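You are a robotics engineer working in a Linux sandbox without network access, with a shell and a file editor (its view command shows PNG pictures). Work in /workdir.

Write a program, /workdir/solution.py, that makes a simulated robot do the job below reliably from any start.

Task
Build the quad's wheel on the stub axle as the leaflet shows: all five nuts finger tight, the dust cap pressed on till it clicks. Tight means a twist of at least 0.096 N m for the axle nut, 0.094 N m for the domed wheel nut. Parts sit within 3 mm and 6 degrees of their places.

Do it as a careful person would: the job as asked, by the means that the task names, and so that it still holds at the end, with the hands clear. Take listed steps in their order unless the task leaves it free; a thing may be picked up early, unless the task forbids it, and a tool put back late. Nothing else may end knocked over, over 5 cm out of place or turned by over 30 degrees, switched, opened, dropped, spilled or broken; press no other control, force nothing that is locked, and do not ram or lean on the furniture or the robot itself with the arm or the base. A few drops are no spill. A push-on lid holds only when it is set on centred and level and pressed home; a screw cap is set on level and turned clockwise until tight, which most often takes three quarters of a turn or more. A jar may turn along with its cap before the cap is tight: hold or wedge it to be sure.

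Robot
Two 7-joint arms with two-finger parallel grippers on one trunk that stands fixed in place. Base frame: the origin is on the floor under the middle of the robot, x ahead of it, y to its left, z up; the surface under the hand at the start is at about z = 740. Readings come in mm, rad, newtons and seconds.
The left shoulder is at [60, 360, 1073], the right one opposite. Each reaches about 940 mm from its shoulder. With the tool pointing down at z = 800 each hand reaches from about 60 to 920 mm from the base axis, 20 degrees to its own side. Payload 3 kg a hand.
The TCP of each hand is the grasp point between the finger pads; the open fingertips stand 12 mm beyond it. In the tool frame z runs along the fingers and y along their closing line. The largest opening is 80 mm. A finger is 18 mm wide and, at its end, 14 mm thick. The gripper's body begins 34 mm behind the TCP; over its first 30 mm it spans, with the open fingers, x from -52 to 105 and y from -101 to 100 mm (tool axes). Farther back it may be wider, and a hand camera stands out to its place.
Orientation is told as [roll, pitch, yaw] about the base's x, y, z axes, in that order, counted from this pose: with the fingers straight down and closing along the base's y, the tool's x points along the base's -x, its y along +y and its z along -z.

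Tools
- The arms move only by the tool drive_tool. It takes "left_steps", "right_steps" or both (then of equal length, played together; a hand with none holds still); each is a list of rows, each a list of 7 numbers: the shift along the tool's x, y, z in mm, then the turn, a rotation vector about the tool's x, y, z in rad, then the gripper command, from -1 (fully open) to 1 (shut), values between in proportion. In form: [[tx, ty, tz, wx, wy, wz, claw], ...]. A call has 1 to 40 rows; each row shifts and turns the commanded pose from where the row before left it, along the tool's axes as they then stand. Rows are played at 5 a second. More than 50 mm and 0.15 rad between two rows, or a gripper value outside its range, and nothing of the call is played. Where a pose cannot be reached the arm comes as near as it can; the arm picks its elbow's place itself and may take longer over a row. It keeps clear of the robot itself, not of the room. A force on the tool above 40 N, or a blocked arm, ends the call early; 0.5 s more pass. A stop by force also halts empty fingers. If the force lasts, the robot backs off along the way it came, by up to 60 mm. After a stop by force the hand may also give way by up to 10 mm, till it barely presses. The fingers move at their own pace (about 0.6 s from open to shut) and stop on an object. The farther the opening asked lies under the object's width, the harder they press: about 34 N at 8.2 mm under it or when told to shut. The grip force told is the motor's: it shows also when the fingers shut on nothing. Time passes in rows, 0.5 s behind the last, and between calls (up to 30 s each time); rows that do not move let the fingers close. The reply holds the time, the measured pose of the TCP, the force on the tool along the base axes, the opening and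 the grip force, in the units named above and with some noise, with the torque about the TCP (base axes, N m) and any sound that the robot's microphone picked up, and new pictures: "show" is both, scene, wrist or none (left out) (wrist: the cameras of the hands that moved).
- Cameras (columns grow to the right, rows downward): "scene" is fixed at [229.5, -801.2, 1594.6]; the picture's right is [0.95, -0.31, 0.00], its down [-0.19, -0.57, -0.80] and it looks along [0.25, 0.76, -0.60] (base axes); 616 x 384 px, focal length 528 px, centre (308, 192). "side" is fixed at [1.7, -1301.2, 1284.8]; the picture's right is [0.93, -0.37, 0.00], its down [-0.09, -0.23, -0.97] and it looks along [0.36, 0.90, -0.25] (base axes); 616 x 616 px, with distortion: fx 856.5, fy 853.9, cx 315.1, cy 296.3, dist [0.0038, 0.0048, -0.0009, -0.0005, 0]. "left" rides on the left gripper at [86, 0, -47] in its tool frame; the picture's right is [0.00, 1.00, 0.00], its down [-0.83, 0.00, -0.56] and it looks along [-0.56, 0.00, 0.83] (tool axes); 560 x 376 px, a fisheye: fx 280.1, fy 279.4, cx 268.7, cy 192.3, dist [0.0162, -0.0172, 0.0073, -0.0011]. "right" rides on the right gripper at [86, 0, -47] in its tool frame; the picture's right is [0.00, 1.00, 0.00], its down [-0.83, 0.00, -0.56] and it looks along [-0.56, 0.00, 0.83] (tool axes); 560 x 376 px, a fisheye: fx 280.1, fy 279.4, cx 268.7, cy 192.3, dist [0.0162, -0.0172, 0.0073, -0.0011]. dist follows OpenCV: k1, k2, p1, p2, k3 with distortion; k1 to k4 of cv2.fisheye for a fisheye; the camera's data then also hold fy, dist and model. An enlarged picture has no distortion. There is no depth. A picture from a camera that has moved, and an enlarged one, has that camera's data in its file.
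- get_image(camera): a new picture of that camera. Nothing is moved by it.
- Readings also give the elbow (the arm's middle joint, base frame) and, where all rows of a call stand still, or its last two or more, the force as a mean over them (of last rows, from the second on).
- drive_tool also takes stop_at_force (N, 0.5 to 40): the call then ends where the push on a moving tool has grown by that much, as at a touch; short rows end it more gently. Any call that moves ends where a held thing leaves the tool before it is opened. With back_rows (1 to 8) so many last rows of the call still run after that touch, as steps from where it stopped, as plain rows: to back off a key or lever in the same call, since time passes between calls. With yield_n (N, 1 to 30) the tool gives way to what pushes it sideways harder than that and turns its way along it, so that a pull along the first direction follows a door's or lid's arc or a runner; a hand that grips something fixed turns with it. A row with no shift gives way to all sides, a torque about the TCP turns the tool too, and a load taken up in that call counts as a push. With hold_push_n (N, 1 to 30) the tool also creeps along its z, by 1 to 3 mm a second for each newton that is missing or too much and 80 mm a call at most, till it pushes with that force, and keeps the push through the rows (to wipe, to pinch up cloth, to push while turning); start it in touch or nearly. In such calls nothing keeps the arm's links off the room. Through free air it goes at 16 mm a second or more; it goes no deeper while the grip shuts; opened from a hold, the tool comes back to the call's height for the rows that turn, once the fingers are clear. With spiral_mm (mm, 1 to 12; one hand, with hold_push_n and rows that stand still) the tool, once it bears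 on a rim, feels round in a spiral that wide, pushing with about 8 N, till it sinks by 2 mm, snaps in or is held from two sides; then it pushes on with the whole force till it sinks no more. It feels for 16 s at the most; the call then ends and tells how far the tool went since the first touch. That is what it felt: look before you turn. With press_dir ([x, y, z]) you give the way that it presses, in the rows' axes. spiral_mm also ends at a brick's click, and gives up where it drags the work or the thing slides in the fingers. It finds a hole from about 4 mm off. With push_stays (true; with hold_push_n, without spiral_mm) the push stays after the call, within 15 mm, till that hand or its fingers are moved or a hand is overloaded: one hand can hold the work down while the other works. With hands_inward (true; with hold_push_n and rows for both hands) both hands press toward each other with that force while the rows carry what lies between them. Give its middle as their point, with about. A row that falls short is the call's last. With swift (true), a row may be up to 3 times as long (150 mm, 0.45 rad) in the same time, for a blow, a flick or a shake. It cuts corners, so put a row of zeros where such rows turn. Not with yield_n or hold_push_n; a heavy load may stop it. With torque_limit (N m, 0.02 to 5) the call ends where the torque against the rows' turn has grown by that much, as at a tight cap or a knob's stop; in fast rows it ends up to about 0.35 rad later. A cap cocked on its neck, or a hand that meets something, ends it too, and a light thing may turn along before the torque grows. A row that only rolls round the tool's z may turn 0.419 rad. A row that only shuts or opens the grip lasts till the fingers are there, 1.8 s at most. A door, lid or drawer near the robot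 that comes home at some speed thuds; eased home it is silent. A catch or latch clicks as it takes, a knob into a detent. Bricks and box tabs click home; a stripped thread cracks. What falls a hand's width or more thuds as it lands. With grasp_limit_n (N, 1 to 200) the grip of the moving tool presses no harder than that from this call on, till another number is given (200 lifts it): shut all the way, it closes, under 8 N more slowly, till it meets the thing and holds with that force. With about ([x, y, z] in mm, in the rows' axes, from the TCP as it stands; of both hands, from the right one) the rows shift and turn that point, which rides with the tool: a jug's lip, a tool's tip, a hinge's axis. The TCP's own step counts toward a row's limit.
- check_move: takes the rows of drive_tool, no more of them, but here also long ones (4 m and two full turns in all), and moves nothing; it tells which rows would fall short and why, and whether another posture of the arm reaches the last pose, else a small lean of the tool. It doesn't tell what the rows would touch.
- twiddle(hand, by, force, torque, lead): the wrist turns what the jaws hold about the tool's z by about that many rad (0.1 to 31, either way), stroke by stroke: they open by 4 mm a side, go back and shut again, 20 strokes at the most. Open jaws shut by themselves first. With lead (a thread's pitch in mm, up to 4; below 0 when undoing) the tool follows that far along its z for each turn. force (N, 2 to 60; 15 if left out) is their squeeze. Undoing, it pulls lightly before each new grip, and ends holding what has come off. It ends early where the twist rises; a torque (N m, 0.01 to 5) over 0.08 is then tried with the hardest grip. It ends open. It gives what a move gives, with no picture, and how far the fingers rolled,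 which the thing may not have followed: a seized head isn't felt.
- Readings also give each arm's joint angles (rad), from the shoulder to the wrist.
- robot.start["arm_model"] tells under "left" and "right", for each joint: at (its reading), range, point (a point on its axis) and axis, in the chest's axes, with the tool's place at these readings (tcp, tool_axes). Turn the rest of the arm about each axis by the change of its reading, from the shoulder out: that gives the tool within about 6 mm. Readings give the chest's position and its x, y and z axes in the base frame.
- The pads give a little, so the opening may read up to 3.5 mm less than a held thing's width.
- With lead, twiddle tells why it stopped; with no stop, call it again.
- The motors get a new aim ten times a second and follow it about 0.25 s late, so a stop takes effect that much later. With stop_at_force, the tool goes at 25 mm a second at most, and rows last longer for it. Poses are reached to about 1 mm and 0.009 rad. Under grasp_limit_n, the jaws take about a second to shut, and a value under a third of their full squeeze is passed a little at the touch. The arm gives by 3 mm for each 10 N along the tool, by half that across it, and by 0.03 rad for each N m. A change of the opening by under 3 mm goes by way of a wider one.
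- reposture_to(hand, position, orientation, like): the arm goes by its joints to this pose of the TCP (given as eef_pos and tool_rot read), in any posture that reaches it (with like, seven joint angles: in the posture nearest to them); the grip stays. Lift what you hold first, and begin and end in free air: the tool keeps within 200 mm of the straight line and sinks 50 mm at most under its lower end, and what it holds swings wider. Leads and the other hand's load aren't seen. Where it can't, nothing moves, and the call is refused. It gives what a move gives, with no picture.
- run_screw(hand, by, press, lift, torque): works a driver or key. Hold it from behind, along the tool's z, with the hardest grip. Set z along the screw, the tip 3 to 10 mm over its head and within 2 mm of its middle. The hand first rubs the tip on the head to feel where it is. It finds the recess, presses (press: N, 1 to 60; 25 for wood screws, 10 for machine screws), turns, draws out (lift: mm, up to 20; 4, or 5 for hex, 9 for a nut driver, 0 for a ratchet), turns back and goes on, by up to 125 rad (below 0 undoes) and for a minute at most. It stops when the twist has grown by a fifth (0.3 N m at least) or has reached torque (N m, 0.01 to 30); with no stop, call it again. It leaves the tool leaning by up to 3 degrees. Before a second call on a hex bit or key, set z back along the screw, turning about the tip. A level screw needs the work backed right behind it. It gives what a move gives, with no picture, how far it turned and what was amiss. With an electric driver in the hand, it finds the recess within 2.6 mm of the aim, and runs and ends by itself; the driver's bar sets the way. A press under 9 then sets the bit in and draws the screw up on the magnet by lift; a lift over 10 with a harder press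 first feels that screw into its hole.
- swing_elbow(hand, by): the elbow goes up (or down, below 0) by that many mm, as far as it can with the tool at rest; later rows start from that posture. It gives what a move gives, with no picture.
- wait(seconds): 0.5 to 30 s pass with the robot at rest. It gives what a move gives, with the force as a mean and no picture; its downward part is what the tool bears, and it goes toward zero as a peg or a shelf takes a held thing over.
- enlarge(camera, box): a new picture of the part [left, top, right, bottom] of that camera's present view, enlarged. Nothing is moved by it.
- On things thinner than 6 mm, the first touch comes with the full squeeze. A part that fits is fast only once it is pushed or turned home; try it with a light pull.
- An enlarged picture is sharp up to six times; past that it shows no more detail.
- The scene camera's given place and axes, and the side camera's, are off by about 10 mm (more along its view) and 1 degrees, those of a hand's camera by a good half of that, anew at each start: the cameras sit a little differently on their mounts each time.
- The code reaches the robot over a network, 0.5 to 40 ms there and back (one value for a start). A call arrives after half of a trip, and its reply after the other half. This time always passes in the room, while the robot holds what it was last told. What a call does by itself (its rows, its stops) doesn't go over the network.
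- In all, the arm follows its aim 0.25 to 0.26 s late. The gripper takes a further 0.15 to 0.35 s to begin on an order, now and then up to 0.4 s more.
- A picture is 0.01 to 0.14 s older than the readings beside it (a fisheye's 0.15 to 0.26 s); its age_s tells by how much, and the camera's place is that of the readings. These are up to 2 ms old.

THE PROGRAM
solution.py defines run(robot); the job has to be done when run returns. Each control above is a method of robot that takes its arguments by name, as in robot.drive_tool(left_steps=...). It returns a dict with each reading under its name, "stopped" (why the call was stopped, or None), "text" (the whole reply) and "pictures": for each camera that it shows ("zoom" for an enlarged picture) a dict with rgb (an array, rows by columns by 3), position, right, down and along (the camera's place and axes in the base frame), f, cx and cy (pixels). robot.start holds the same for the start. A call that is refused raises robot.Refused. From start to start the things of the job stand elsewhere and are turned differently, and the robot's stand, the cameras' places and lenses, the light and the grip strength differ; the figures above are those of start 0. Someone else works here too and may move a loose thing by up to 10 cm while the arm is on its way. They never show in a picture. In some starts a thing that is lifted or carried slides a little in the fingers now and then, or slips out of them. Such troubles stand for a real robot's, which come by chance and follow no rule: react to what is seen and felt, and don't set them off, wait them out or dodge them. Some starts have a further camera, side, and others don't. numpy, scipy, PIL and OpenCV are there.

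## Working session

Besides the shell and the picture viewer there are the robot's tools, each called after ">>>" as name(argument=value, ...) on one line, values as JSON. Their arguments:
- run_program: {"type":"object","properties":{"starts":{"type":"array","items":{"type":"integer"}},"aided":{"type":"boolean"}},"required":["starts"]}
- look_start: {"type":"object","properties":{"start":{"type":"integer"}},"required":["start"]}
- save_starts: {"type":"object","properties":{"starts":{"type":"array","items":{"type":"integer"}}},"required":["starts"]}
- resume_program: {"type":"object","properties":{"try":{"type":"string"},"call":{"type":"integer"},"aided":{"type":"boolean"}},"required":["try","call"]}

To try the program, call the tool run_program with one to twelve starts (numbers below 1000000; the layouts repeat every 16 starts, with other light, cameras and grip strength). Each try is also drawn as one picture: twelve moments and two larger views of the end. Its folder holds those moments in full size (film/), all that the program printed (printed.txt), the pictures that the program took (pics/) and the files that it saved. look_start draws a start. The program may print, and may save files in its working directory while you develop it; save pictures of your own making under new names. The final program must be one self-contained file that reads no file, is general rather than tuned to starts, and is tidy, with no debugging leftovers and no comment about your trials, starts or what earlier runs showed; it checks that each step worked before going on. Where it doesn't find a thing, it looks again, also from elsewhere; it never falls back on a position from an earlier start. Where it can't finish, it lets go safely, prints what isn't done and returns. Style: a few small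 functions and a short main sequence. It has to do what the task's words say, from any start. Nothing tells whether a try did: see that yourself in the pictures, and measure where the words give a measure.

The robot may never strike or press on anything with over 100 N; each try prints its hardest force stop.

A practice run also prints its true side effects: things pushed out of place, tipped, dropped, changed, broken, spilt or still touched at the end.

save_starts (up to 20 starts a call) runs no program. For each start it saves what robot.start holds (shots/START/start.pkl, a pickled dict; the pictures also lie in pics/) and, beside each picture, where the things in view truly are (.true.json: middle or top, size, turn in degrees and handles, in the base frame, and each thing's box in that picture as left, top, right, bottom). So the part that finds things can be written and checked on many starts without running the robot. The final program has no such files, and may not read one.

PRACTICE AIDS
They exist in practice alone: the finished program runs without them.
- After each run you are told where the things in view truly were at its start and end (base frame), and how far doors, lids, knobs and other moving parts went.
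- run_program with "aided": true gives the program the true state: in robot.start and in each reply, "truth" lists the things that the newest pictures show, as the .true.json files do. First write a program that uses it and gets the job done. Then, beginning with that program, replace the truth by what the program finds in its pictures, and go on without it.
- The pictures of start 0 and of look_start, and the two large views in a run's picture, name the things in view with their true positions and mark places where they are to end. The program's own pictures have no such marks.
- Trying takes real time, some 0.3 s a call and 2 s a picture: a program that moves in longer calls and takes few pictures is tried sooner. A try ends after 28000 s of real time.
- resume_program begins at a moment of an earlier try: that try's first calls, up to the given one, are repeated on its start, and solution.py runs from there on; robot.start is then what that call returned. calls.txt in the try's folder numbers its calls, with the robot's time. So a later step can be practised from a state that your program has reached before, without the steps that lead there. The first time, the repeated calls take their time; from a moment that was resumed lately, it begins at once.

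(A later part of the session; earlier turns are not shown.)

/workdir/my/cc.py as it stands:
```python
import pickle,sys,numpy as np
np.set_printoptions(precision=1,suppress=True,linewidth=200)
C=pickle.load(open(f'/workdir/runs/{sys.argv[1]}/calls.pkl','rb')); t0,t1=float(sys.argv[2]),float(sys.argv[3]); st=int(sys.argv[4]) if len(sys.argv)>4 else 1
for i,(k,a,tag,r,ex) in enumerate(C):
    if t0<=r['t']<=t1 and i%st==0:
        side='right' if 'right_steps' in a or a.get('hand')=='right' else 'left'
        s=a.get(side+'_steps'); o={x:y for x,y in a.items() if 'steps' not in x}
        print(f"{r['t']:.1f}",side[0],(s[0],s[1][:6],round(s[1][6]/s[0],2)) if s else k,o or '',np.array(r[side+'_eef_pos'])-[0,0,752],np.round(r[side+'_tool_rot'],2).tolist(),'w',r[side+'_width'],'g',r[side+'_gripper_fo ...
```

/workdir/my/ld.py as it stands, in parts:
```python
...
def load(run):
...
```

```bash
cd /workdir; cat runs/018_start0/notes.txt | cut -c1-250 | head -60; python3 - <<'E'
import json
t=json.load(open('/workdir/shots/0/pics/000_scene.true.json')) if False else None
import glob
print(glob.glob('/workdir/shots/0/*'),glob.glob('/workdir/shots/0/pics/*'))
E
```

```text
CAL left [ -2.76  -1.94   3.88  -5.08  -8.3    4.84   0.8    2.54 637.7  244.84 739.84   1.57] 9 35 35.0 0.36
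CAL right [ -2.16   2.53  -0.32   0.94  -2.53   5.8    0.95   1.82 637.84 244.86 739.92   1.57] 5 19 19.0 0.22
100 survey: missing []
136 hover brass collar left [430.8  367.42] [0.18 0.33 0.   0.  ] 0.97 gap 42.5 lean 0.0 [('s collar', [431.0, 367.0], 0.0, 159.0, 0)]
156 held brass collar [0.03 0.22 0.  ] 0.0 0.86 w 21.2 [('s collar', [638.0, 245.0], 87.0, 159.0, 1)]
158 sink [ 1.14  0.29 66.9 ] [ 0.  -0.5 -0.2]
166 spiral [-0.07 -0.15 37.3 ] [0.4 0.5 0. ] the left tool went since the first touch: [-0.6, -0.2, 0.0] | stopped in row 2 (left hand): it sank and bears again, or is held from two sides; the commanded pose is now the measured one
166 sink [-0.07 -0.15 37.3 ] [0.4 0.5 0. ]
172 inspect brass collar [ 0.14  0.3  -0.18  0.  ] 0.68 [('s collar', [638.0, 245.0], 20.0, 159.0, 0)]
179 hover wheel bearing left [491.94 210.55] [-0.04  1.28  0.    0.  ] 0.96 gap 28.1 lean 0.0 [(' bearing', [492.0, 210.0], 0.0, -63.0, 0)]
194 held wheel bearing [-0.04  0.21  0.  ] 0.0 0.88 w 30.1 [(' bearing', [638.0, 244.0], 87.0, -64.0, 0)]
197 sink [-0.13  0.34 41.9 ] [0.3 2.4 1.1]
203 inspect wheel bearing [-0.09  0.48 -0.76  0.  ] 0.68 [('s collar', [638.0, 245.0], 20.0, 159.0, 0), (' bearing', [638.0, 245.0], 28.0, -64.0, 0)]
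216 hover distance tube left [490.25 540.78] [0.3  0.22 0.   0.  ] 0.95 gap 4.4 lean 0.0 [('nce tube', [490.0, 541.0], 0.0, -158.0, 0)]
239 held distance tube [0.3 0.1 0. ] 0.0 0.86 w 17.2 [(' bearing', [638.0, 245.0], 28.0, -64.0, 0)]
241 sink [ 0.3  -0.66 66.4 ] [-0.1  1.7 -1.8]
249 spiral [-0.22 -0.45 38.  ] [0.4 1.  1.5] the left tool went since the first touch: [-0.6, 0.1, 0.0] | stopped in row 2 (left hand): it sank and bears again, or is held from two sides; the commanded pose is now the measured one
249 sink [-0.22 -0.45 38.  ] [0.4 1.  1.5]
255 inspect distance tube [-0.39 -0.07 -0.47  0.  ] 0.78 [('s collar', [638.0, 245.0], 20.0, 159.0, 0), ('nce tube', [638.0, 245.0], 38.0, 124.0, 0), (' bearing', [638.0, 245.0], 28.0, -64.0, 0)]
266 hover dust cap left [757.33 278.75] [-0.18  0.44  0.    0.  ] 0.87 gap 30.5 lean 0.0 [('dust cap', [758.0, 278.0], 0.0, -7.0, 0)]
305 hover wheel hub right [740.9  -82.22] [-0.19 -0.22  0.   -0.  ] 0.9 gap 12.1 lean 0.0 [('heel hub', [741.0, -82.0], 0.0, 13.0, 0)]
344 hover wheel hub left [496.84 236.6 ] [-0.15  0.72  0.    0.01] 0.86 gap 46.0 lean 0.0 [('heel hub', [497.0, 236.0], 0.0, 45.0, 0)]
359 held wheel hub [ 0.14  0.53 -0.  ] 0.01 0.77 w 40.4 [('heel hub', [638.0, 244.0], 86.0, 45.0, 0)]
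363 sink [-0.26 -2.23 38.3 ] [-1.1  0.2 -2.1]
366 spiral [ 0.32  0.06 28.  ] [-0.5  0.7 -2.1] the left tool went since the first touch: [-0.4, 2.1, -9.7] | stopped in row 2 (left hand): it sank and bears again, or is held from two sides; the commanded pose is now the measured one
366 sink [ 0.32  0.06 28.  ] [-0.5  0.7 -2.1]
372 inspect wheel hub [ 0.49 -0.13 -1.43 -0.  ] 0.88 [('nce tube', [638.0, 245.0], 38.0, 123.0, 0), (' bearing', [638.0, 245.0], 28.0, -66.0, 0), ('heel hub', [638.0, 245.0], 28.0, 45.0, 0)]
379 hover wheel bearing left [527.29 333.61] [-0.34  0.71  0.    0.  ] 0.94 gap 22.2 lean 0.0 [(' bearing', [528.0, 333.0], 0.0, 34.0, 0)]
402 held wheel bearing [ 0.39  0.27 -0.  ] 0.0 0.79 w 30.1 [('heel hub', [638.0, 245.0], 28.0, 45.0, 0)]
403 sink [-0.22 -0.42 76.2 ] [-0.6  0.3  1.2]
413 spiral [ 0.14  1.69 68.6 ] [-0.2 -0.4 -0.3] the left tool went since the first touch: [0.4, 2.4, -7.6] | stopped in row 2 (left hand): it sank and bears again, or is held from two sides; the commanded pose is now the measured one
413 sink [ 0.14  1.69 68.6 ] [-0.2 -0.4 -0.3]
419 inspect wheel bearing [ 0.26  0.15 -1.19  0.  ] 0.65 [(' bearing', [638.0, 245.0], 28.0, -64.0, 0), (' bearing', [638.0, 245.0], 58.0, 48.0, 0), ('heel hub', [638.0, 246.0], 28.0, 48.0, 0)]
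431 hover axle nut left [733.58 196.65] [ 0.14 -0.25  0.   -0.02] 0.8 gap 12.0 lean 0.0 [('axle nut', [734.0, 197.0], 0.0, -86.0, 0)]
449 held axle nut [0.07 0.69 0.  ] -0.01 0.78 w 16.0 [('axle nut', [638.0, 245.0], 87.0, -70.0, 0)]
451 nut down [ 0.23 -0.7  82.4 ] [ 0.9  1.7 -1.1]
488 tw [-0.3  -0.34 83.86] 26.3 -0.0 fingers rolled: 6.283 | strokes: 3 [('axle nut', [638.0, 245.0], 76.0, -70.0, 0)]
516 tw [ 0.1  -0.24 82.76] 26.3 0.03 fingers rolled: 6.283 | strokes: 3 [('axle nut', [638.0, 245.0], 75.0, -70.0, 0)]
545 tw [-0.4  -0.14 81.76] 26.3 -0.01 fingers rolled: 6.283 | strokes: 3 [('axle nut', [638.0, 245.0], 73.0, -70.0, 0)]
588 tw [-0.2  -0.34 79.96] 27.4 -0.03 fingers rolled: 6.283 | strokes: 4 [('axle nut', [638.0, 245.0], 72.0, -117.0, 0)]
617 tw [ 0.1  -0.34 78.96] 26.5 -0.0 fingers rolled: 6.283 | strokes: 4 [('axle nut', [638.0, 245.0], 70.0, -118.0, 0)]
646 tw [-0.4  -0.74 77.36] 26.6 0.04 fingers rolled: 6.283 | strokes: 4 [('axle nut', [638.0, 245.0], 69.0, -116.0, 0)]
675 tw [-0.6  -1.34 79.66] 9.2 -0.0 fingers rolled: 0.559 | strokes: 1 | stopped: the grip shut on nothing [('axle nut', [638.0, 245.0], 69.0, -119.0, 0)]
717 tw [-0.8   0.46 83.06] 36.5 -0.04 fingers rolled: 6.283 | strokes: 5 [('axle nut', [638.0, 245.0], 69.0, -119.0, 0)]
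747 tw [-0.1  -0.84 81.46] 17.2 -0.0 fingers rolled: 1.868 | strokes: 3 | stopped: the twist at the wrist rose to the torque asked for [('axle nut', [638.0, 245.0], 69.0, -119.0, 0)]
752 inspect axle nut [ 0.27  0.4   0.27 -0.08] 0.67 [(' bearing', [638.0, 245.0], 58.0, 167.0, 0), ('heel hub', [638.0, 246.0], 28.0, -164.0, 0), ('axle nut', [638.0, 245.0], 69.0, -119.0, 0)]
757 inspect wheel hub [-0.18 -0.11 -0.62 -0.  ] 0.9 [(' bearing', [638.0, 245.0], 58.0, 167.0, 0), ('heel hub', [638.0, 246.0], 28.0, -164.0, 0), ('axle nut', [638.0, 245.0], 69.0, -119.0, 0)]
766 hover lower rim half left [722.3   74.79] [0.01 0.11 0.   0.  ] 0.97 gap 48.2 lean 0.0 [('rim half', [722.0, 75.0], 0.0, -69.0, 180)]
786 held lower rim half [ 0.58  0.04 -0.  ] -0.0 1.0 w 14.9 [('axle nut', [638.0, 245.0], 69.0, -119.0, 0)]
788 sink [ 0.4   1.74 61.4 ] [-1.2  0.6  0.7]
794 inspect lower rim half [-1.33 -0.98  0.94 -0.  ] 0.73 [('heel hub', [637.0, 245.0], 28.0, -164.0, 0), ('rim half', [637.0, 244.0], 43.0, -75.0, 180), ('axle nut', [638.0, 245.0], 69.0, -119.0, 0)]
803 hover tyre left [677.46 509.54] [0.34 0.01 0.   0.  ] 0.85 gap 14.5 lean 0.0 [('bly tyre', [678.0, 509.0], 0.0, -23.0, 0)]
826 held tyre [-0.51  0.29 -0.  ] 0.0 0.82 w 75.5 [('axle nut', [638.0, 245.0], 69.0, -119.0, 0)]
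830 sink [ 0.49  1.17 35.8 ] [ 0.2  1.9 -0.5]
836 inspect tyre [-0.5  -0.07  0.04  0.  ] 0.8 [('rim half', [638.0, 245.0], 43.0, -75.0, 180), ('bly tyre', [638.0, 246.0], 36.0, -3.0, 0), ('axle nut', [638.0, 245.0], 69.0, -119.0, 0)]
844 hover upper rim half left [533.92  94.93] [ 0.36  0.16  0.   -0.  ] 0.89 gap 9.7 lean 0.0 [('rim half', [534.0, 95.0], 0.0, 162.0, 0)]
863 held upper rim half [-0.54  0.04 -0.  ] 0.0 0.8 w 69.4 [('axle nut', [638.0, 245.0], 69.0, -119.0, 0)]
866 sink [-0.36  0.77 65.2 ] [ 0.2 -0.1 -0.5]
872 inspect upper rim half [-1.55 -0.31  0.49  0.  ] 0.82 [('rim half', [637.0, 246.0], 65.0, 106.0, 0), ('bly tyre', [638.0, 246.0], 36.0, -3.0, 0), ('axle nut', [638.0, 245.0], 69.0, -119.0, 0)]
880 hover domed nut left [611.39 -49.55] [ 0.42  1.1   0.   -0.02] 1.0 gap 32.0 lean 0.0 [('heel nut', [612.0, -50.0], 0.0, 119.0, 0)]
['/workdir/shots/0/start.pkl', '/workdir/shots/0/pics'] ['/workdir/shots/0/pics/000_scene.png', '/workdir/shots/0/pics/000_left.json', '/workdir/shots/0/pics/000_left.png', '/workdir/shots/0/pics/000_side.true.json', '/workdir/shots/0/pics/000_scene.json', '/workdir/shots/0/pics/000_scene.true.json', '/workdir/shots/0/pics/000_right.true.json', '/workdir/shots/0/pics/000_right.png', '/workdir/shots/0/pics/000_left.true.json', '/workdir/shots/0/pics/000_side.json', '/workdir/shots/0/pics/000_right.json', '/workdir/shots/0/pics/000_side.png']
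```

```bash
cd /workdir; cat > my/err.py <<'E'
import pickle,glob,numpy as np
from scipy.spatial.transform import Rotation as Ro
np.set_printoptions(precision=2,suppress=True,linewidth=170)
D=np.diag([-1,1,-1.])
rows=[]
for f in glob.glob('/workdir/runs/02*/calls.pkl')+glob.glob('/workdir/runs/018*/calls.pkl'):
    C=pickle.load(open(f,'rb')); prev=None; pr=None
    for k,a,tag,r,ex in C:
        res=None
        if prev is not None and k=='drive_tool' and 'left_steps' in a and not r['stopped'] and not ({'hold_push_n','torque_limit'}&set(a)):
            n,s=a['left_steps']; s=np.array(s[:6])
            R=Ro.from_euler('xyz',prev['left_tool_rot']).as_matrix()@D
            if np.linalg.norm(s[3:])<0.03 and np.linalg.norm(r['left_ft_force'][:2])<2.5:
                res=np.array(r['left_eef_pos'])-prev['left_eef_pos']-R@s[:3]
                rot=np.array(r['left_tool_rot'])-prev['left_tool_rot']-R@s[3:]
                rows.append((n,np.linalg.norm(s[:3]),'stop_at_force' in a,res,pr,rot,R@s[:3]))
        pr=res if res is not None and np.linalg.norm(s[:3])>0 and np.linalg.norm(s[:3])<20 else None
        prev=r
for lo,hi in ((-1,0),(0,0.3),(0.3,0.6),(0.6,1),(1,2),(2,6),(6,12),(12,20),(20,50)):
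  for sf in (False,True):
    S=[x for x in rows if lo<x[1]<=hi and x[2]==sf]
    if len(S)<4: continue
    r=np.array([x[3] for x in S]); P=[(x[3],x[4]) for x in S if x[4] is not None]
    c=[np.corrcoef([p[0][i] for p in P],[p[1][i] for p in P])[0,1] for i in range(3)] if len(P)>5 else None
    print(lo,hi,sf,len(S),'mean',r.mean(0),'sd',r.std(0),'lag1',np.array(c) if c else None,len(P),'rot sd',np.array([x[5] for x in S]).std(0)*1000)
E
python3 my/err.py
```

```text
-1 0 False 237 mean [ 0.   -0.02  0.07] sd [0.26 0.25 0.33] lag1 [-0.22  0.08 -0.27] 68 rot sd [1.68 1.42 3.27]
0 0.3 False 15 mean [ 0.08 -0.12  0.01] sd [0.39 0.16 0.37] lag1 None 1 rot sd [3.29 1.62 1.85]
0.3 0.6 False 93 mean [-0.07  0.    0.1 ] sd [0.42 0.43 0.46] lag1 [-0.2  -0.19 -0.2 ] 78 rot sd [4.83 5.29 4.79]
0.6 1 False 160 mean [ 0.01 -0.04  0.06] sd [0.45 0.48 0.54] lag1 [-0.33 -0.36 -0.27] 131 rot sd [5.7  5.79 4.68]
1 2 False 82 mean [ 0.02  0.08 -0.  ] sd [0.57 0.58 0.6 ] lag1 [-0.35 -0.28 -0.47] 42 rot sd [5.1  6.41 6.22]
2 6 False 26 mean [0.06 0.07 0.07] sd [0.57 0.66 0.94] lag1 [-0.21 -0.03  0.82] 6 rot sd [6.33 6.5  5.6 ]
2 6 True 15 mean [0.34 0.13 0.13] sd [0.42 0.55 0.4 ] lag1 [-0.08  0.08 -0.87] 6 rot sd [4.04 4.13 2.24]
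6 12 False 39 mean [ 0.07 -0.13 -0.15] sd [0.54 0.61 0.73] lag1 None 0 rot sd [2.2  1.63 2.35]
6 12 True 13 mean [-0.18 -0.06  0.16] sd [0.56 0.6  0.52] lag1 [-0.2  -0.56 -0.29] 10 rot sd [4.69 3.87 0.62]
12 20 False 22 mean [-0.29 -0.27 -0.13] sd [0.73 0.66 1.03] lag1 [-0.61 -0.36  0.25] 10 rot sd [5.89 4.1  4.01]
12 20 True 51 mean [-0.06 -0.   -0.02] sd [0.6  0.5  0.54] lag1 [-0.35 -0.47 -0.25] 42 rot sd [5.04 4.42 1.36]
20 50 False 64 mean [-0.09  0.01 -0.17] sd [0.96 1.12 1.91] lag1 None 0 rot sd [3.09 3.18 3.79]
20 50 True 8 mean [-0.79  0.52  0.88] sd [0.51 1.03 0.94] lag1 [-0.24  0.31 -0.16] 8 rot sd [4.3  4.79 0.01]
```

```bash
cd /workdir; cat > my/el.py <<'E'
import pickle,sys,numpy as np
np.set_printoptions(precision=2,suppress=True,linewidth=200)
C=pickle.load(open(f'/workdir/runs/{sys.argv[1]}/calls.pkl','rb')); t0,t1=float(sys.argv[2]),float(sys.argv[3])
last=None
for k,a,tag,r,ex in C:
    if t0<=r['t']<=t1:
        side='right' if 'right_steps' in a or a.get('hand')=='right' else 'left'
        if last is not None and np.linalg.norm(np.subtract(r[side+'_eef_pos'],last))<30 and k=='drive_tool' and not r['stopped']: continue
        last=r[side+'_eef_pos']
        print(f"{r['t']:.0f}",side[0],k[:4],np.round(r[side+'_eef_pos']).astype(int),np.array(r[side+'_tool_rot']),'q',np.array(r[side+'_joint angles']),'el',np.round(r[side+'_elbow']).astype(int),ex[:40])
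E
python3 my/el.py 022_start3 0 90; cat runs/022_start8/notes.txt | cut -c1-200
```

```text
3 r driv [ 333 -401 1090] [ 0. -0.  0.] q [-0.04 -0.93 -0.1   2.79 -0.08  1.28 -0.07] el [-145 -360 1328] 
5 l driv [ 615  251 1008] [ 0.    0.4  -0.19] q [ 0.1   0.35  0.1   1.71 -0.03  1.48  0.02] el [ 243  334 1345] 
9 l driv [635 175 898] [-0.3  -0.05  1.16] q [ 0.36  0.33 -0.05  2.24 -0.01  0.28  1.48] el [ 227  299 1348] 
12 l driv [715 165 912] [0.3  0.34 0.5 ] q [ 0.24  0.95  0.08  0.97 -0.04  1.67  0.76] el [ 354  281 1191] 
15 l driv [ 502  179 1024] [-0.1  -0.18  0.26] q [ 0.24 -0.24  0.16  2.52  0.01  0.65  0.64] el [  60  345 1398] 
18 l driv [655 207 899] [-0.    0.   -0.25] q [ 0.15  0.42  0.1   1.97 -0.06  0.76  0.04] el [ 260  319 1328] 
20 l driv [509 246 996] [ 0.   -0.25 -0.25] q [ 0.14 -0.24  0.12  2.63  0.05  0.5  -0.04] el [  61  351 1401] 
22 l driv [ 534  310 1025] [ 0.09 -0.18 -0.75] q [ 0.16 -0.24 -0.06  2.53  0.03  0.66 -0.67] el [  64  365 1400] 
25 l driv [739 231 907] [-0.3   0.03 -1.75] q [ 0.16  0.82  0.05  1.21 -0.06  1.41 -1.53] el [ 346  311 1228] 
28 l driv [713 264 977] [ 0.16  0.12 -2.44] q [-0.04  0.35  0.2   1.92 -0.08  0.69 -2.26] el [ 248  351 1340] 
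31 l driv [660 209 906] [0.03 0.5  2.94] q [ 0.02  0.36  0.16  2.27 -0.45  0.02 -2.74] el [ 250  343 1337] 
39 l driv [ 360  419 1089] [-0.   -0.01  0.  ] q [-0.61 -0.86  0.36  2.72  0.29  1.26 -0.46] el [ -81  228 1337] 
44 r driv [624 194 894] [ 0.3  -0.05 -0.68] q [ 0.57  0.85  0.27  1.37 -0.33  0.66  1.63] el [ 292 -185 1224] 
47 r driv [ 512  129 1022] [ 0.1  -0.17  0.21] q [ 0.33  0.35  0.55  1.84 -0.27  0.81  0.78] el [ 214 -260 1346] 
49 r driv [545  68 999] [-0.   -0.25  0.72] q [ 0.12  0.32  0.63  1.99 -0.3   0.66  0.2 ] el [ 217 -293 1352] 
51 r driv [ 600   28 1026] [-0.1  -0.18  1.23] q [-0.02  0.37  0.7   1.85 -0.29  0.82 -0.42] el [ 236 -311 1343] 
56 r driv [666 174 905] [-0.02  0.5  -2.46] q [ 0.14  1.02  0.79  1.39 -1.06  0.6  -2.55] el [ 345 -262 1189] 
64 r driv [ 330 -401 1090] [-0.   -0.01 -0.  ] q [-0.84 -1.11  0.55  2.77  0.49  1.43 -0.64] el [ -76 -144 1276] 
65 l driv [ 360  419 1090] [-0.   -0.01  0.  ] q [-0.61 -0.86  0.35  2.72  0.28  1.26 -0.46] el [ -79  229 1338] 
68 l driv [ 690  192 1018] [0. 0. 0.] q [-0.43  0.5   0.82  1.7  -0.4   1.12  0.5 ] el [ 268  392 1325] 
72 l driv [ 721  320 1000] [ 0.32  0.07 -1.69] q [-0.89  0.52  1.04  1.94 -0.78  0.71 -1.13] el [ 240  466 1325] the left forearm leant on something, up 
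74 l driv [ 723  320 1002] [ 0.33  0.11 -1.78] q [-0.85  0.49  0.99  1.95 -0.76  0.68 -1.24] el [ 237  454 1331] the left forearm leant on something, up 
CAL left [ -2.84   3.61   4.72   7.59 -11.3    6.32   0.51   1.36 737.41 244.99 740.79   1.57] 7 27 27.0 0.32
CAL right [  2.17  -7.11   9.47   1.57  -2.77   7.2    0.92   3.46 737.43 244.95 740.77   1.57] 4 15 13.5 0.81
90 survey: missing []
120 hover brass collar left [632.09 -51.17] [ 0.41 -0.02  0.    0.  ] 0.96 gap 13.1 lean 0.0 [('s collar', [632.0, -51.0], 0.0, -155.0, 0)]
133 TROUBLE the brass collar slipped out of the fingers heard: thud
171 survey: missing []
204 hover brass collar left [608.05  25.68] [ 0.3  -0.25  0.    0.  ] 0.97 gap 7.9 lean 0.0 [('s collar', [608.0, 26.0], 0.0, -177.0, 180)]
225 held brass collar [-0.18  0.13  0.  ] 0.0 0.87 w 20.5 [('s collar', [738.0, 245.0], 87.0, -156.0, 180)]
230 sink [-0.26 -0.38 -0.5 ] [-0.9  0.5  0.2]
236 inspect brass collar [ 0.03 -0.06  0.83] 0.52 [('s collar', [738.0, 245.0], 20.0, -157.0, 180)]
247 hover wheel bearing left [ 684.36 -104.28] [-0.72 -0.33  0.    0.  ] 0.95 gap 16.5 lean 0.0 [(' bearing', [686.0, -104.0], 0.0, -117.0, 0)]
265 held wheel bearing [-0.42  0.14 -0.  ] 0.0 0.77 w 31.0 [(' bearing', [738.0, 245.0], 87.0, -90.0, 0)]
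270 sink [-0.33  0.09 -1.  ] [-3.   1.6  1.3]
276 inspect wheel bearing [ 0.02  0.18 -0.67] 0.71 [('s collar', [738.0, 245.0], 20.0, -157.0, 180), (' bearing', [738.0, 245.0], 28.0, -90.0, 0)]
284 hover distance tube left [889.98 300.28] [ 0.34 -0.27  0.    0.  ] 0.92 gap 29.6 lean 0.25 [('nce tube', [891.0, 300.0], 0.0, 119.0, 0)]
321 hover distance tube left [578.57 298.59] [-0.09  0.32  0.    0.  ] 0.88 gap 12.8 lean 0.0 [('nce tube', [579.0, 298.0], 0.0, 117.0, 0)]
340 held distance tube [-0.36  0.08  0.  ] 0.0 0.63 w 17.3 [(' bearing', [738.0, 245.0], 28.0, -90.0, 0)]
345 sink [ 0.38  0.01 -0.1 ] [0.1 1.1 1.5]
351 inspect distance tube [ 0.36 -0.11 -0.63] 0.77 [('s collar', [738.0, 245.0], 20.0, -157.0, 180), ('nce tube', [738.0, 245.0], 38.0, 115.0, 0), (' bearing', [738.0, 245.0], 28.0, -90.0, 0)]
358 hover wheel bearing left [897.32 175.95] [-0.6   0.06  0.    0.  ] 0.99 gap 11.8 lean 0.5 [(' bearing', [899.0, 176.0], 0.0, -129.0, 0)]
365 width 0.0
367 TROUBLE the fingers missed the wheel bearing 
401 survey: missing []
401 TROUBLE no hand can get at the wheel bearing 
453 survey: missing []
453 TROUBLE no hand can get at the wheel bearing 
```

```bash
cd /workdir; for r in 018 019 020 021; do grep -n -i "cap\|press" runs/${r}_start0/notes.txt | cut -c1-260; done; grep -n "def run" -A14 runs/021_start0/solution.py | tail -22 | cut -c1-200
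```

```text
20:266 hover dust cap left [757.33 278.75] [-0.18  0.44  0.    0.  ] 0.87 gap 30.5 lean 0.0 [('dust cap', [758.0, 278.0], 0.0, -7.0, 0)]
67:1466 hover dust cap left [793.   353.84] [-0.35  0.58  0.    0.  ] 0.91 gap 11.0 lean 0.0 [('dust cap', [794.0, 353.0], 0.0, -1.0, 0)]
68:1482 held dust cap [-1.47  0.23  0.01] 0.0 0.87 w 31.0 [('dust cap', [638.0, 245.0], 87.0, -49.0, 0)]
69:1485 cap down [ 0.63  1.16 68.8 ] [-0.3 -0.2  0.1] stopped in row 3 (left hand): the force on the tool changed by as much as was asked; the commanded pose now lies on the row's line, as far along as the tool got
70:1491 cap spiral [-1.59  0.2  69.2 ] [0.9 0.1 0.1] the left tool went since the first touch: [-2.3, -1.4, 0.2] | stopped in row 2 (left hand): it sank and bears again, or is held from two sides; the commanded pose is now the measured one
71:1497 inspect dust cap [-0.68 -0.86 -1.58] 0.82 [('heel hub', [638.0, 245.0], 28.0, -67.0, 0), ('axle nut', [638.0, 245.0], 68.0, -122.0, 0), ('dust cap', [637.0, 244.0], 69.0, -48.0, 0)]
72:1502 press [ 1.    2.16 95.66] [-1.3  0.6  2.9] 
73:1503 press [ 1.1   2.16 95.66] [-1.   0.8  4.4] 
74:1504 press [ 1.3   2.06 95.66] [-1.5  0.3  6. ] 
75:1506 press [ 1.    2.16 95.56] [-1.6  0.1  9.5] 
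76:1507 press [ 1.3   1.86 95.86] [-2.9 -0.2 10.3] 
77:1508 press [ 1.    1.86 95.76] [-2.2  0.6 11.2] 
78:1509 press [ 0.9   2.06 95.76] [ 0.   0.  11.5] 
79:1510 press [ 1.1   2.06 95.76] [-2.5  0.3 14.1] 
80:1511 press [ 1.    2.06 95.76] [-1.1 -0.1 16.4] 
81:1512 press [ 1.    2.06 95.76] [-1.7  0.8 16.9] 
82:1513 press [ 1.6   1.86 95.86] [-4.1  0.8 19.5] 
83:1514 press [ 1.5   1.86 95.86] [-4.3  1.1 21.5] 
84:1515 press [ 1.6   1.86 95.86] [-4.2  0.9 23. ] 
85:1516 press [ 1.9   1.76 95.86] [-3.9  1.4 25.9] 
86:1523 inspect dust cap [-0.16 -0.92  0.75] 0.89 [('heel hub', [638.0, 245.0], 28.0, -67.0, 0), ('axle nut', [638.0, 245.0], 68.0, -122.0, 0), ('dust cap', [638.0, 245.0], 69.0, -48.0, 0)]
1064-    finally: dump(); print("t",robot.t)
1065-
1066-class _Start(dict):
1067-    pass
1068-ARM={"left":{"point":[[60,360,0]]},"right":{"point":[[60,-360,0]]}}
1069-def setup(robot):
1070-    robot=_Spy(robot); robot.start=dict(robot.start); robot.start.setdefault("arm_model",ARM); robot.start.setdefault("chest position",[0,0,1073.1])
1071-    left,right=Hand(robot,"left"),Hand(robot,"right")
1072-    left.error=np.array([-2.76,-1.94,3.88,-5.08,-8.3,4.84,0.8,2.54]); left.claw=1.0
1073-    b=Bench(left,right,np.array([637.7,244.84,739.84,1.57]))
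1074-    return robot,b
1075:def run(robot):
1076-    robot,b=setup(robot); hand=b.left; hand.claw=1-hand.width/40
1077-    hand.table_shade=np.array([4.472798,4.6789465,4.6020412]); b.right.home=b.right.tcp
1078-    for k in KINDS:
1079-        if k not in (DOMED_NUT,CAP): b.due[k]=0
1080-    b.wheel=WITH_TYRE
1081-    try:
1082-        survey(b); find_hub(b)
1083-        finish(b,b.hub[3],(0,2,1,3))
1084-    finally:
1085-        dump()
```

```bash
cd /workdir; python3 - <<'E'
import pickle
C=pickle.load(open('/workdir/runs/018_start0/calls.pkl','rb'))
for k,a,tag,r,ex in C:
    if 'heard' in ex or r.get('heard'): print(r['t'],k,a,r['left_eef_pos'],r['left_ft_force'],repr(r.get('heard')),ex[:100])
print(C[-1][3].keys())
E
python3 my/cc.py 018_start0 1480 1504 | cut -c1-230; tail -30 runs/018_start0/printed.txt | cut -c1-200
```

```text
dict_keys(['stopped', 't', 'left_eef_pos', 'left_tool_rot', 'left_ft_force', 'left_wrist_torque', 'left_width', 'left_gripper_force', 'left_joint angles', 'left_elbow', 'right_eef_pos', 'right_tool_rot', 'right_ft_force', 'right_wrist_torque', 'right_width', 'right_gripper_force', 'right_joint angles', 'right_elbow', "left joints allow a turn about the tool's z of", 'chest position', 'chest axes', 'truth'])
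t 1172.8
```

```bash
cd /workdir; grep -c -i "cap down" runs/0{18,19,20,21}_start0/notes.txt; python3 - <<'E'
import pickle
for n in (19,20,21):
  C=pickle.load(open(f'/workdir/runs/0{n}_start0/calls.pkl','rb'))
  for k,a,tag,r,ex in C:
    if 'heard' in ex or r.get('heard'): print(n,r['t'],k,a,r['left_eef_pos'],r['left_ft_force'],repr(r.get('heard')),ex[:100])
E
for n in 019 020 021; do python3 my/cc.py ${n}_start0 1481 1503 | cut -c1-230; done
```

```text
runs/018_start0/notes.txt:0
runs/019_start0/notes.txt:0
runs/020_start0/notes.txt:0
runs/021_start0/notes.txt:1
21 1501.0 drive_tool {'left_steps': (4, [0.47, 1.59, 13.7, -0.0, 0.0, -0.0, 4.0]), 'stop_at_force': 5} [638.6, 247.0, 847.5] [-0.7, -0.9, 1.0] 'snap' heard: snap | stopped in row 3 (left hand): the force on the tool changed by as much as was asked; t
1481.7 l (2, [-0.15, -0.15, 0.88, -0.0, 0.0, 0.0], 1.0)  [638.1 245.7  99. ] [0.0, -0.01, -1.01] w 31.0 g 33.8 F [-0.3, 0.5, 0.7] T -0.01 
1482.5 l (1, [-0.41, 0.01, 2.0, 0.0, 0.01, 0.0], 1.0) {'stop_at_force': 6} [638.8 245.5  97.7] [0.0, 0.0, -1.01] w 31.0 g 33.7 F [-0.1, -0.5, 0.0] T 0.0 
1483.8 l (4, [0.07, -0.51, 14.7, 0.0, -0.01, 0.0], 1.0) {'stop_at_force': 6} [638.  245.3  82. ] [-0.0, 0.0, -1.01] w 31.0 g 33.8 F [0.1, 0.7, 0.3] T -0.01 
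1484.9 l (4, [-0.14, 0.32, 13.0, -0.0, 0.0, 0.0], 1.0) {'stop_at_force': 6} [638.7 245.6  80.8] [-0.0, 0.0, -1.01] w 31.0 g 33.6 F [-0.3, -0.2, 0.1] T 0.01 stopped in row 3 (left hand): the force on the tool changed by as much as 
1490.9 l (2, [0.0, 0.0, 0.0, 0.0, 0.0, 0.0], 1.0) {'hold_push_n': 6, 'spiral_mm': 3} [636.1 244.6  81.2] [0.01, -0.0, -1.01] w 31.0 g 33.5 F [0.9, 0.1, 0.1] T 0.02 the left tool went since the first touch: [-2.3, -1.4, 0.2] | stop
1492.2 l (2, [0.0, 0.0, 0.0, 0.0, 0.0, 0.0], -0.1)  [636.1 244.6  81.2] [0.01, -0.0, -1.01] w 44.2 g 0.0 F [0.1, -0.2, 1.0] T -0.01 
1493.3 l (3, [-0.21, 0.42, -41.64, 0.0, -0.0, -0.0], -0.1)  [635.1 244.3 122.3] [0.01, -0.01, -1.01] w 44.2 g 0.1 F [-0.3, 0.1, 0.0] T -0.02 
1494.8 l (5, [-26.01, -52.39, -15.42, 0.01, 0.01, 0.0], -0.1)  [604.  191.8 137.4] [-0.0, 0.0, -1.01] w 44.2 g 0.0 F [-0.5, -0.1, 0.1] T 0.03 
1496.6 l (6, [2.05, 111.72, -0.35, -0.0, -0.01, 0.0], -0.1)  [698.9 254.3 137.7] [-0.0, -0.0, -1.01] w 44.2 g 0.1 F [-0.6, 0.0, -0.2] T -0.02 
1498.0 l (2, [0.0, 0.0, 0.0, 0.0, 0.0, 0.0], 1.0)  [698.9 254.3 137.8] [-0.0, -0.0, -1.01] w 0.0 g 25.4 F [-0.1, -0.9, -0.5] T 0.05 
1499.1 l (3, [25.16, -56.03, 32.97, -0.0, 0.0, 0.0], 1.0)  [639.  246.7 104.9] [0.0, 0.0, -1.01] w 0.0 g 26.0 F [0.8, -0.6, 0.5] T -0.01 
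1500.0 l (2, [-0.0, -0.02, 6.0, 0.0, -0.0, -0.0], 1.0) {'stop_at_force': 5} [637.9 245.5  98.6] [-0.0, -0.0, -1.01] w 0.0 g 25.8 F [-0.3, 0.4, 0.5] T 0.01 
1501.0 l (4, [0.47, 1.59, 13.7, -0.0, 0.0, -0.0], 1.0) {'stop_at_force': 5} [638.6 247.   95.5] [-0.0, -0.0, -1.01] w 0.0 g 26.2 F [-0.7, -0.9, 1.0] T -0.01 heard: snap | stopped in row 3 (left hand): the force on the tool changed
1502.2 l (3, [0.0, 0.0, 1.0, 0.0, 0.0, 0.0], 1.0)  [638.7 247.   95.5] [-0.0, -0.0, -1.01] w 0.0 g 25.5 F [-1.3, 0.6, 2.9] T 0.02 
```

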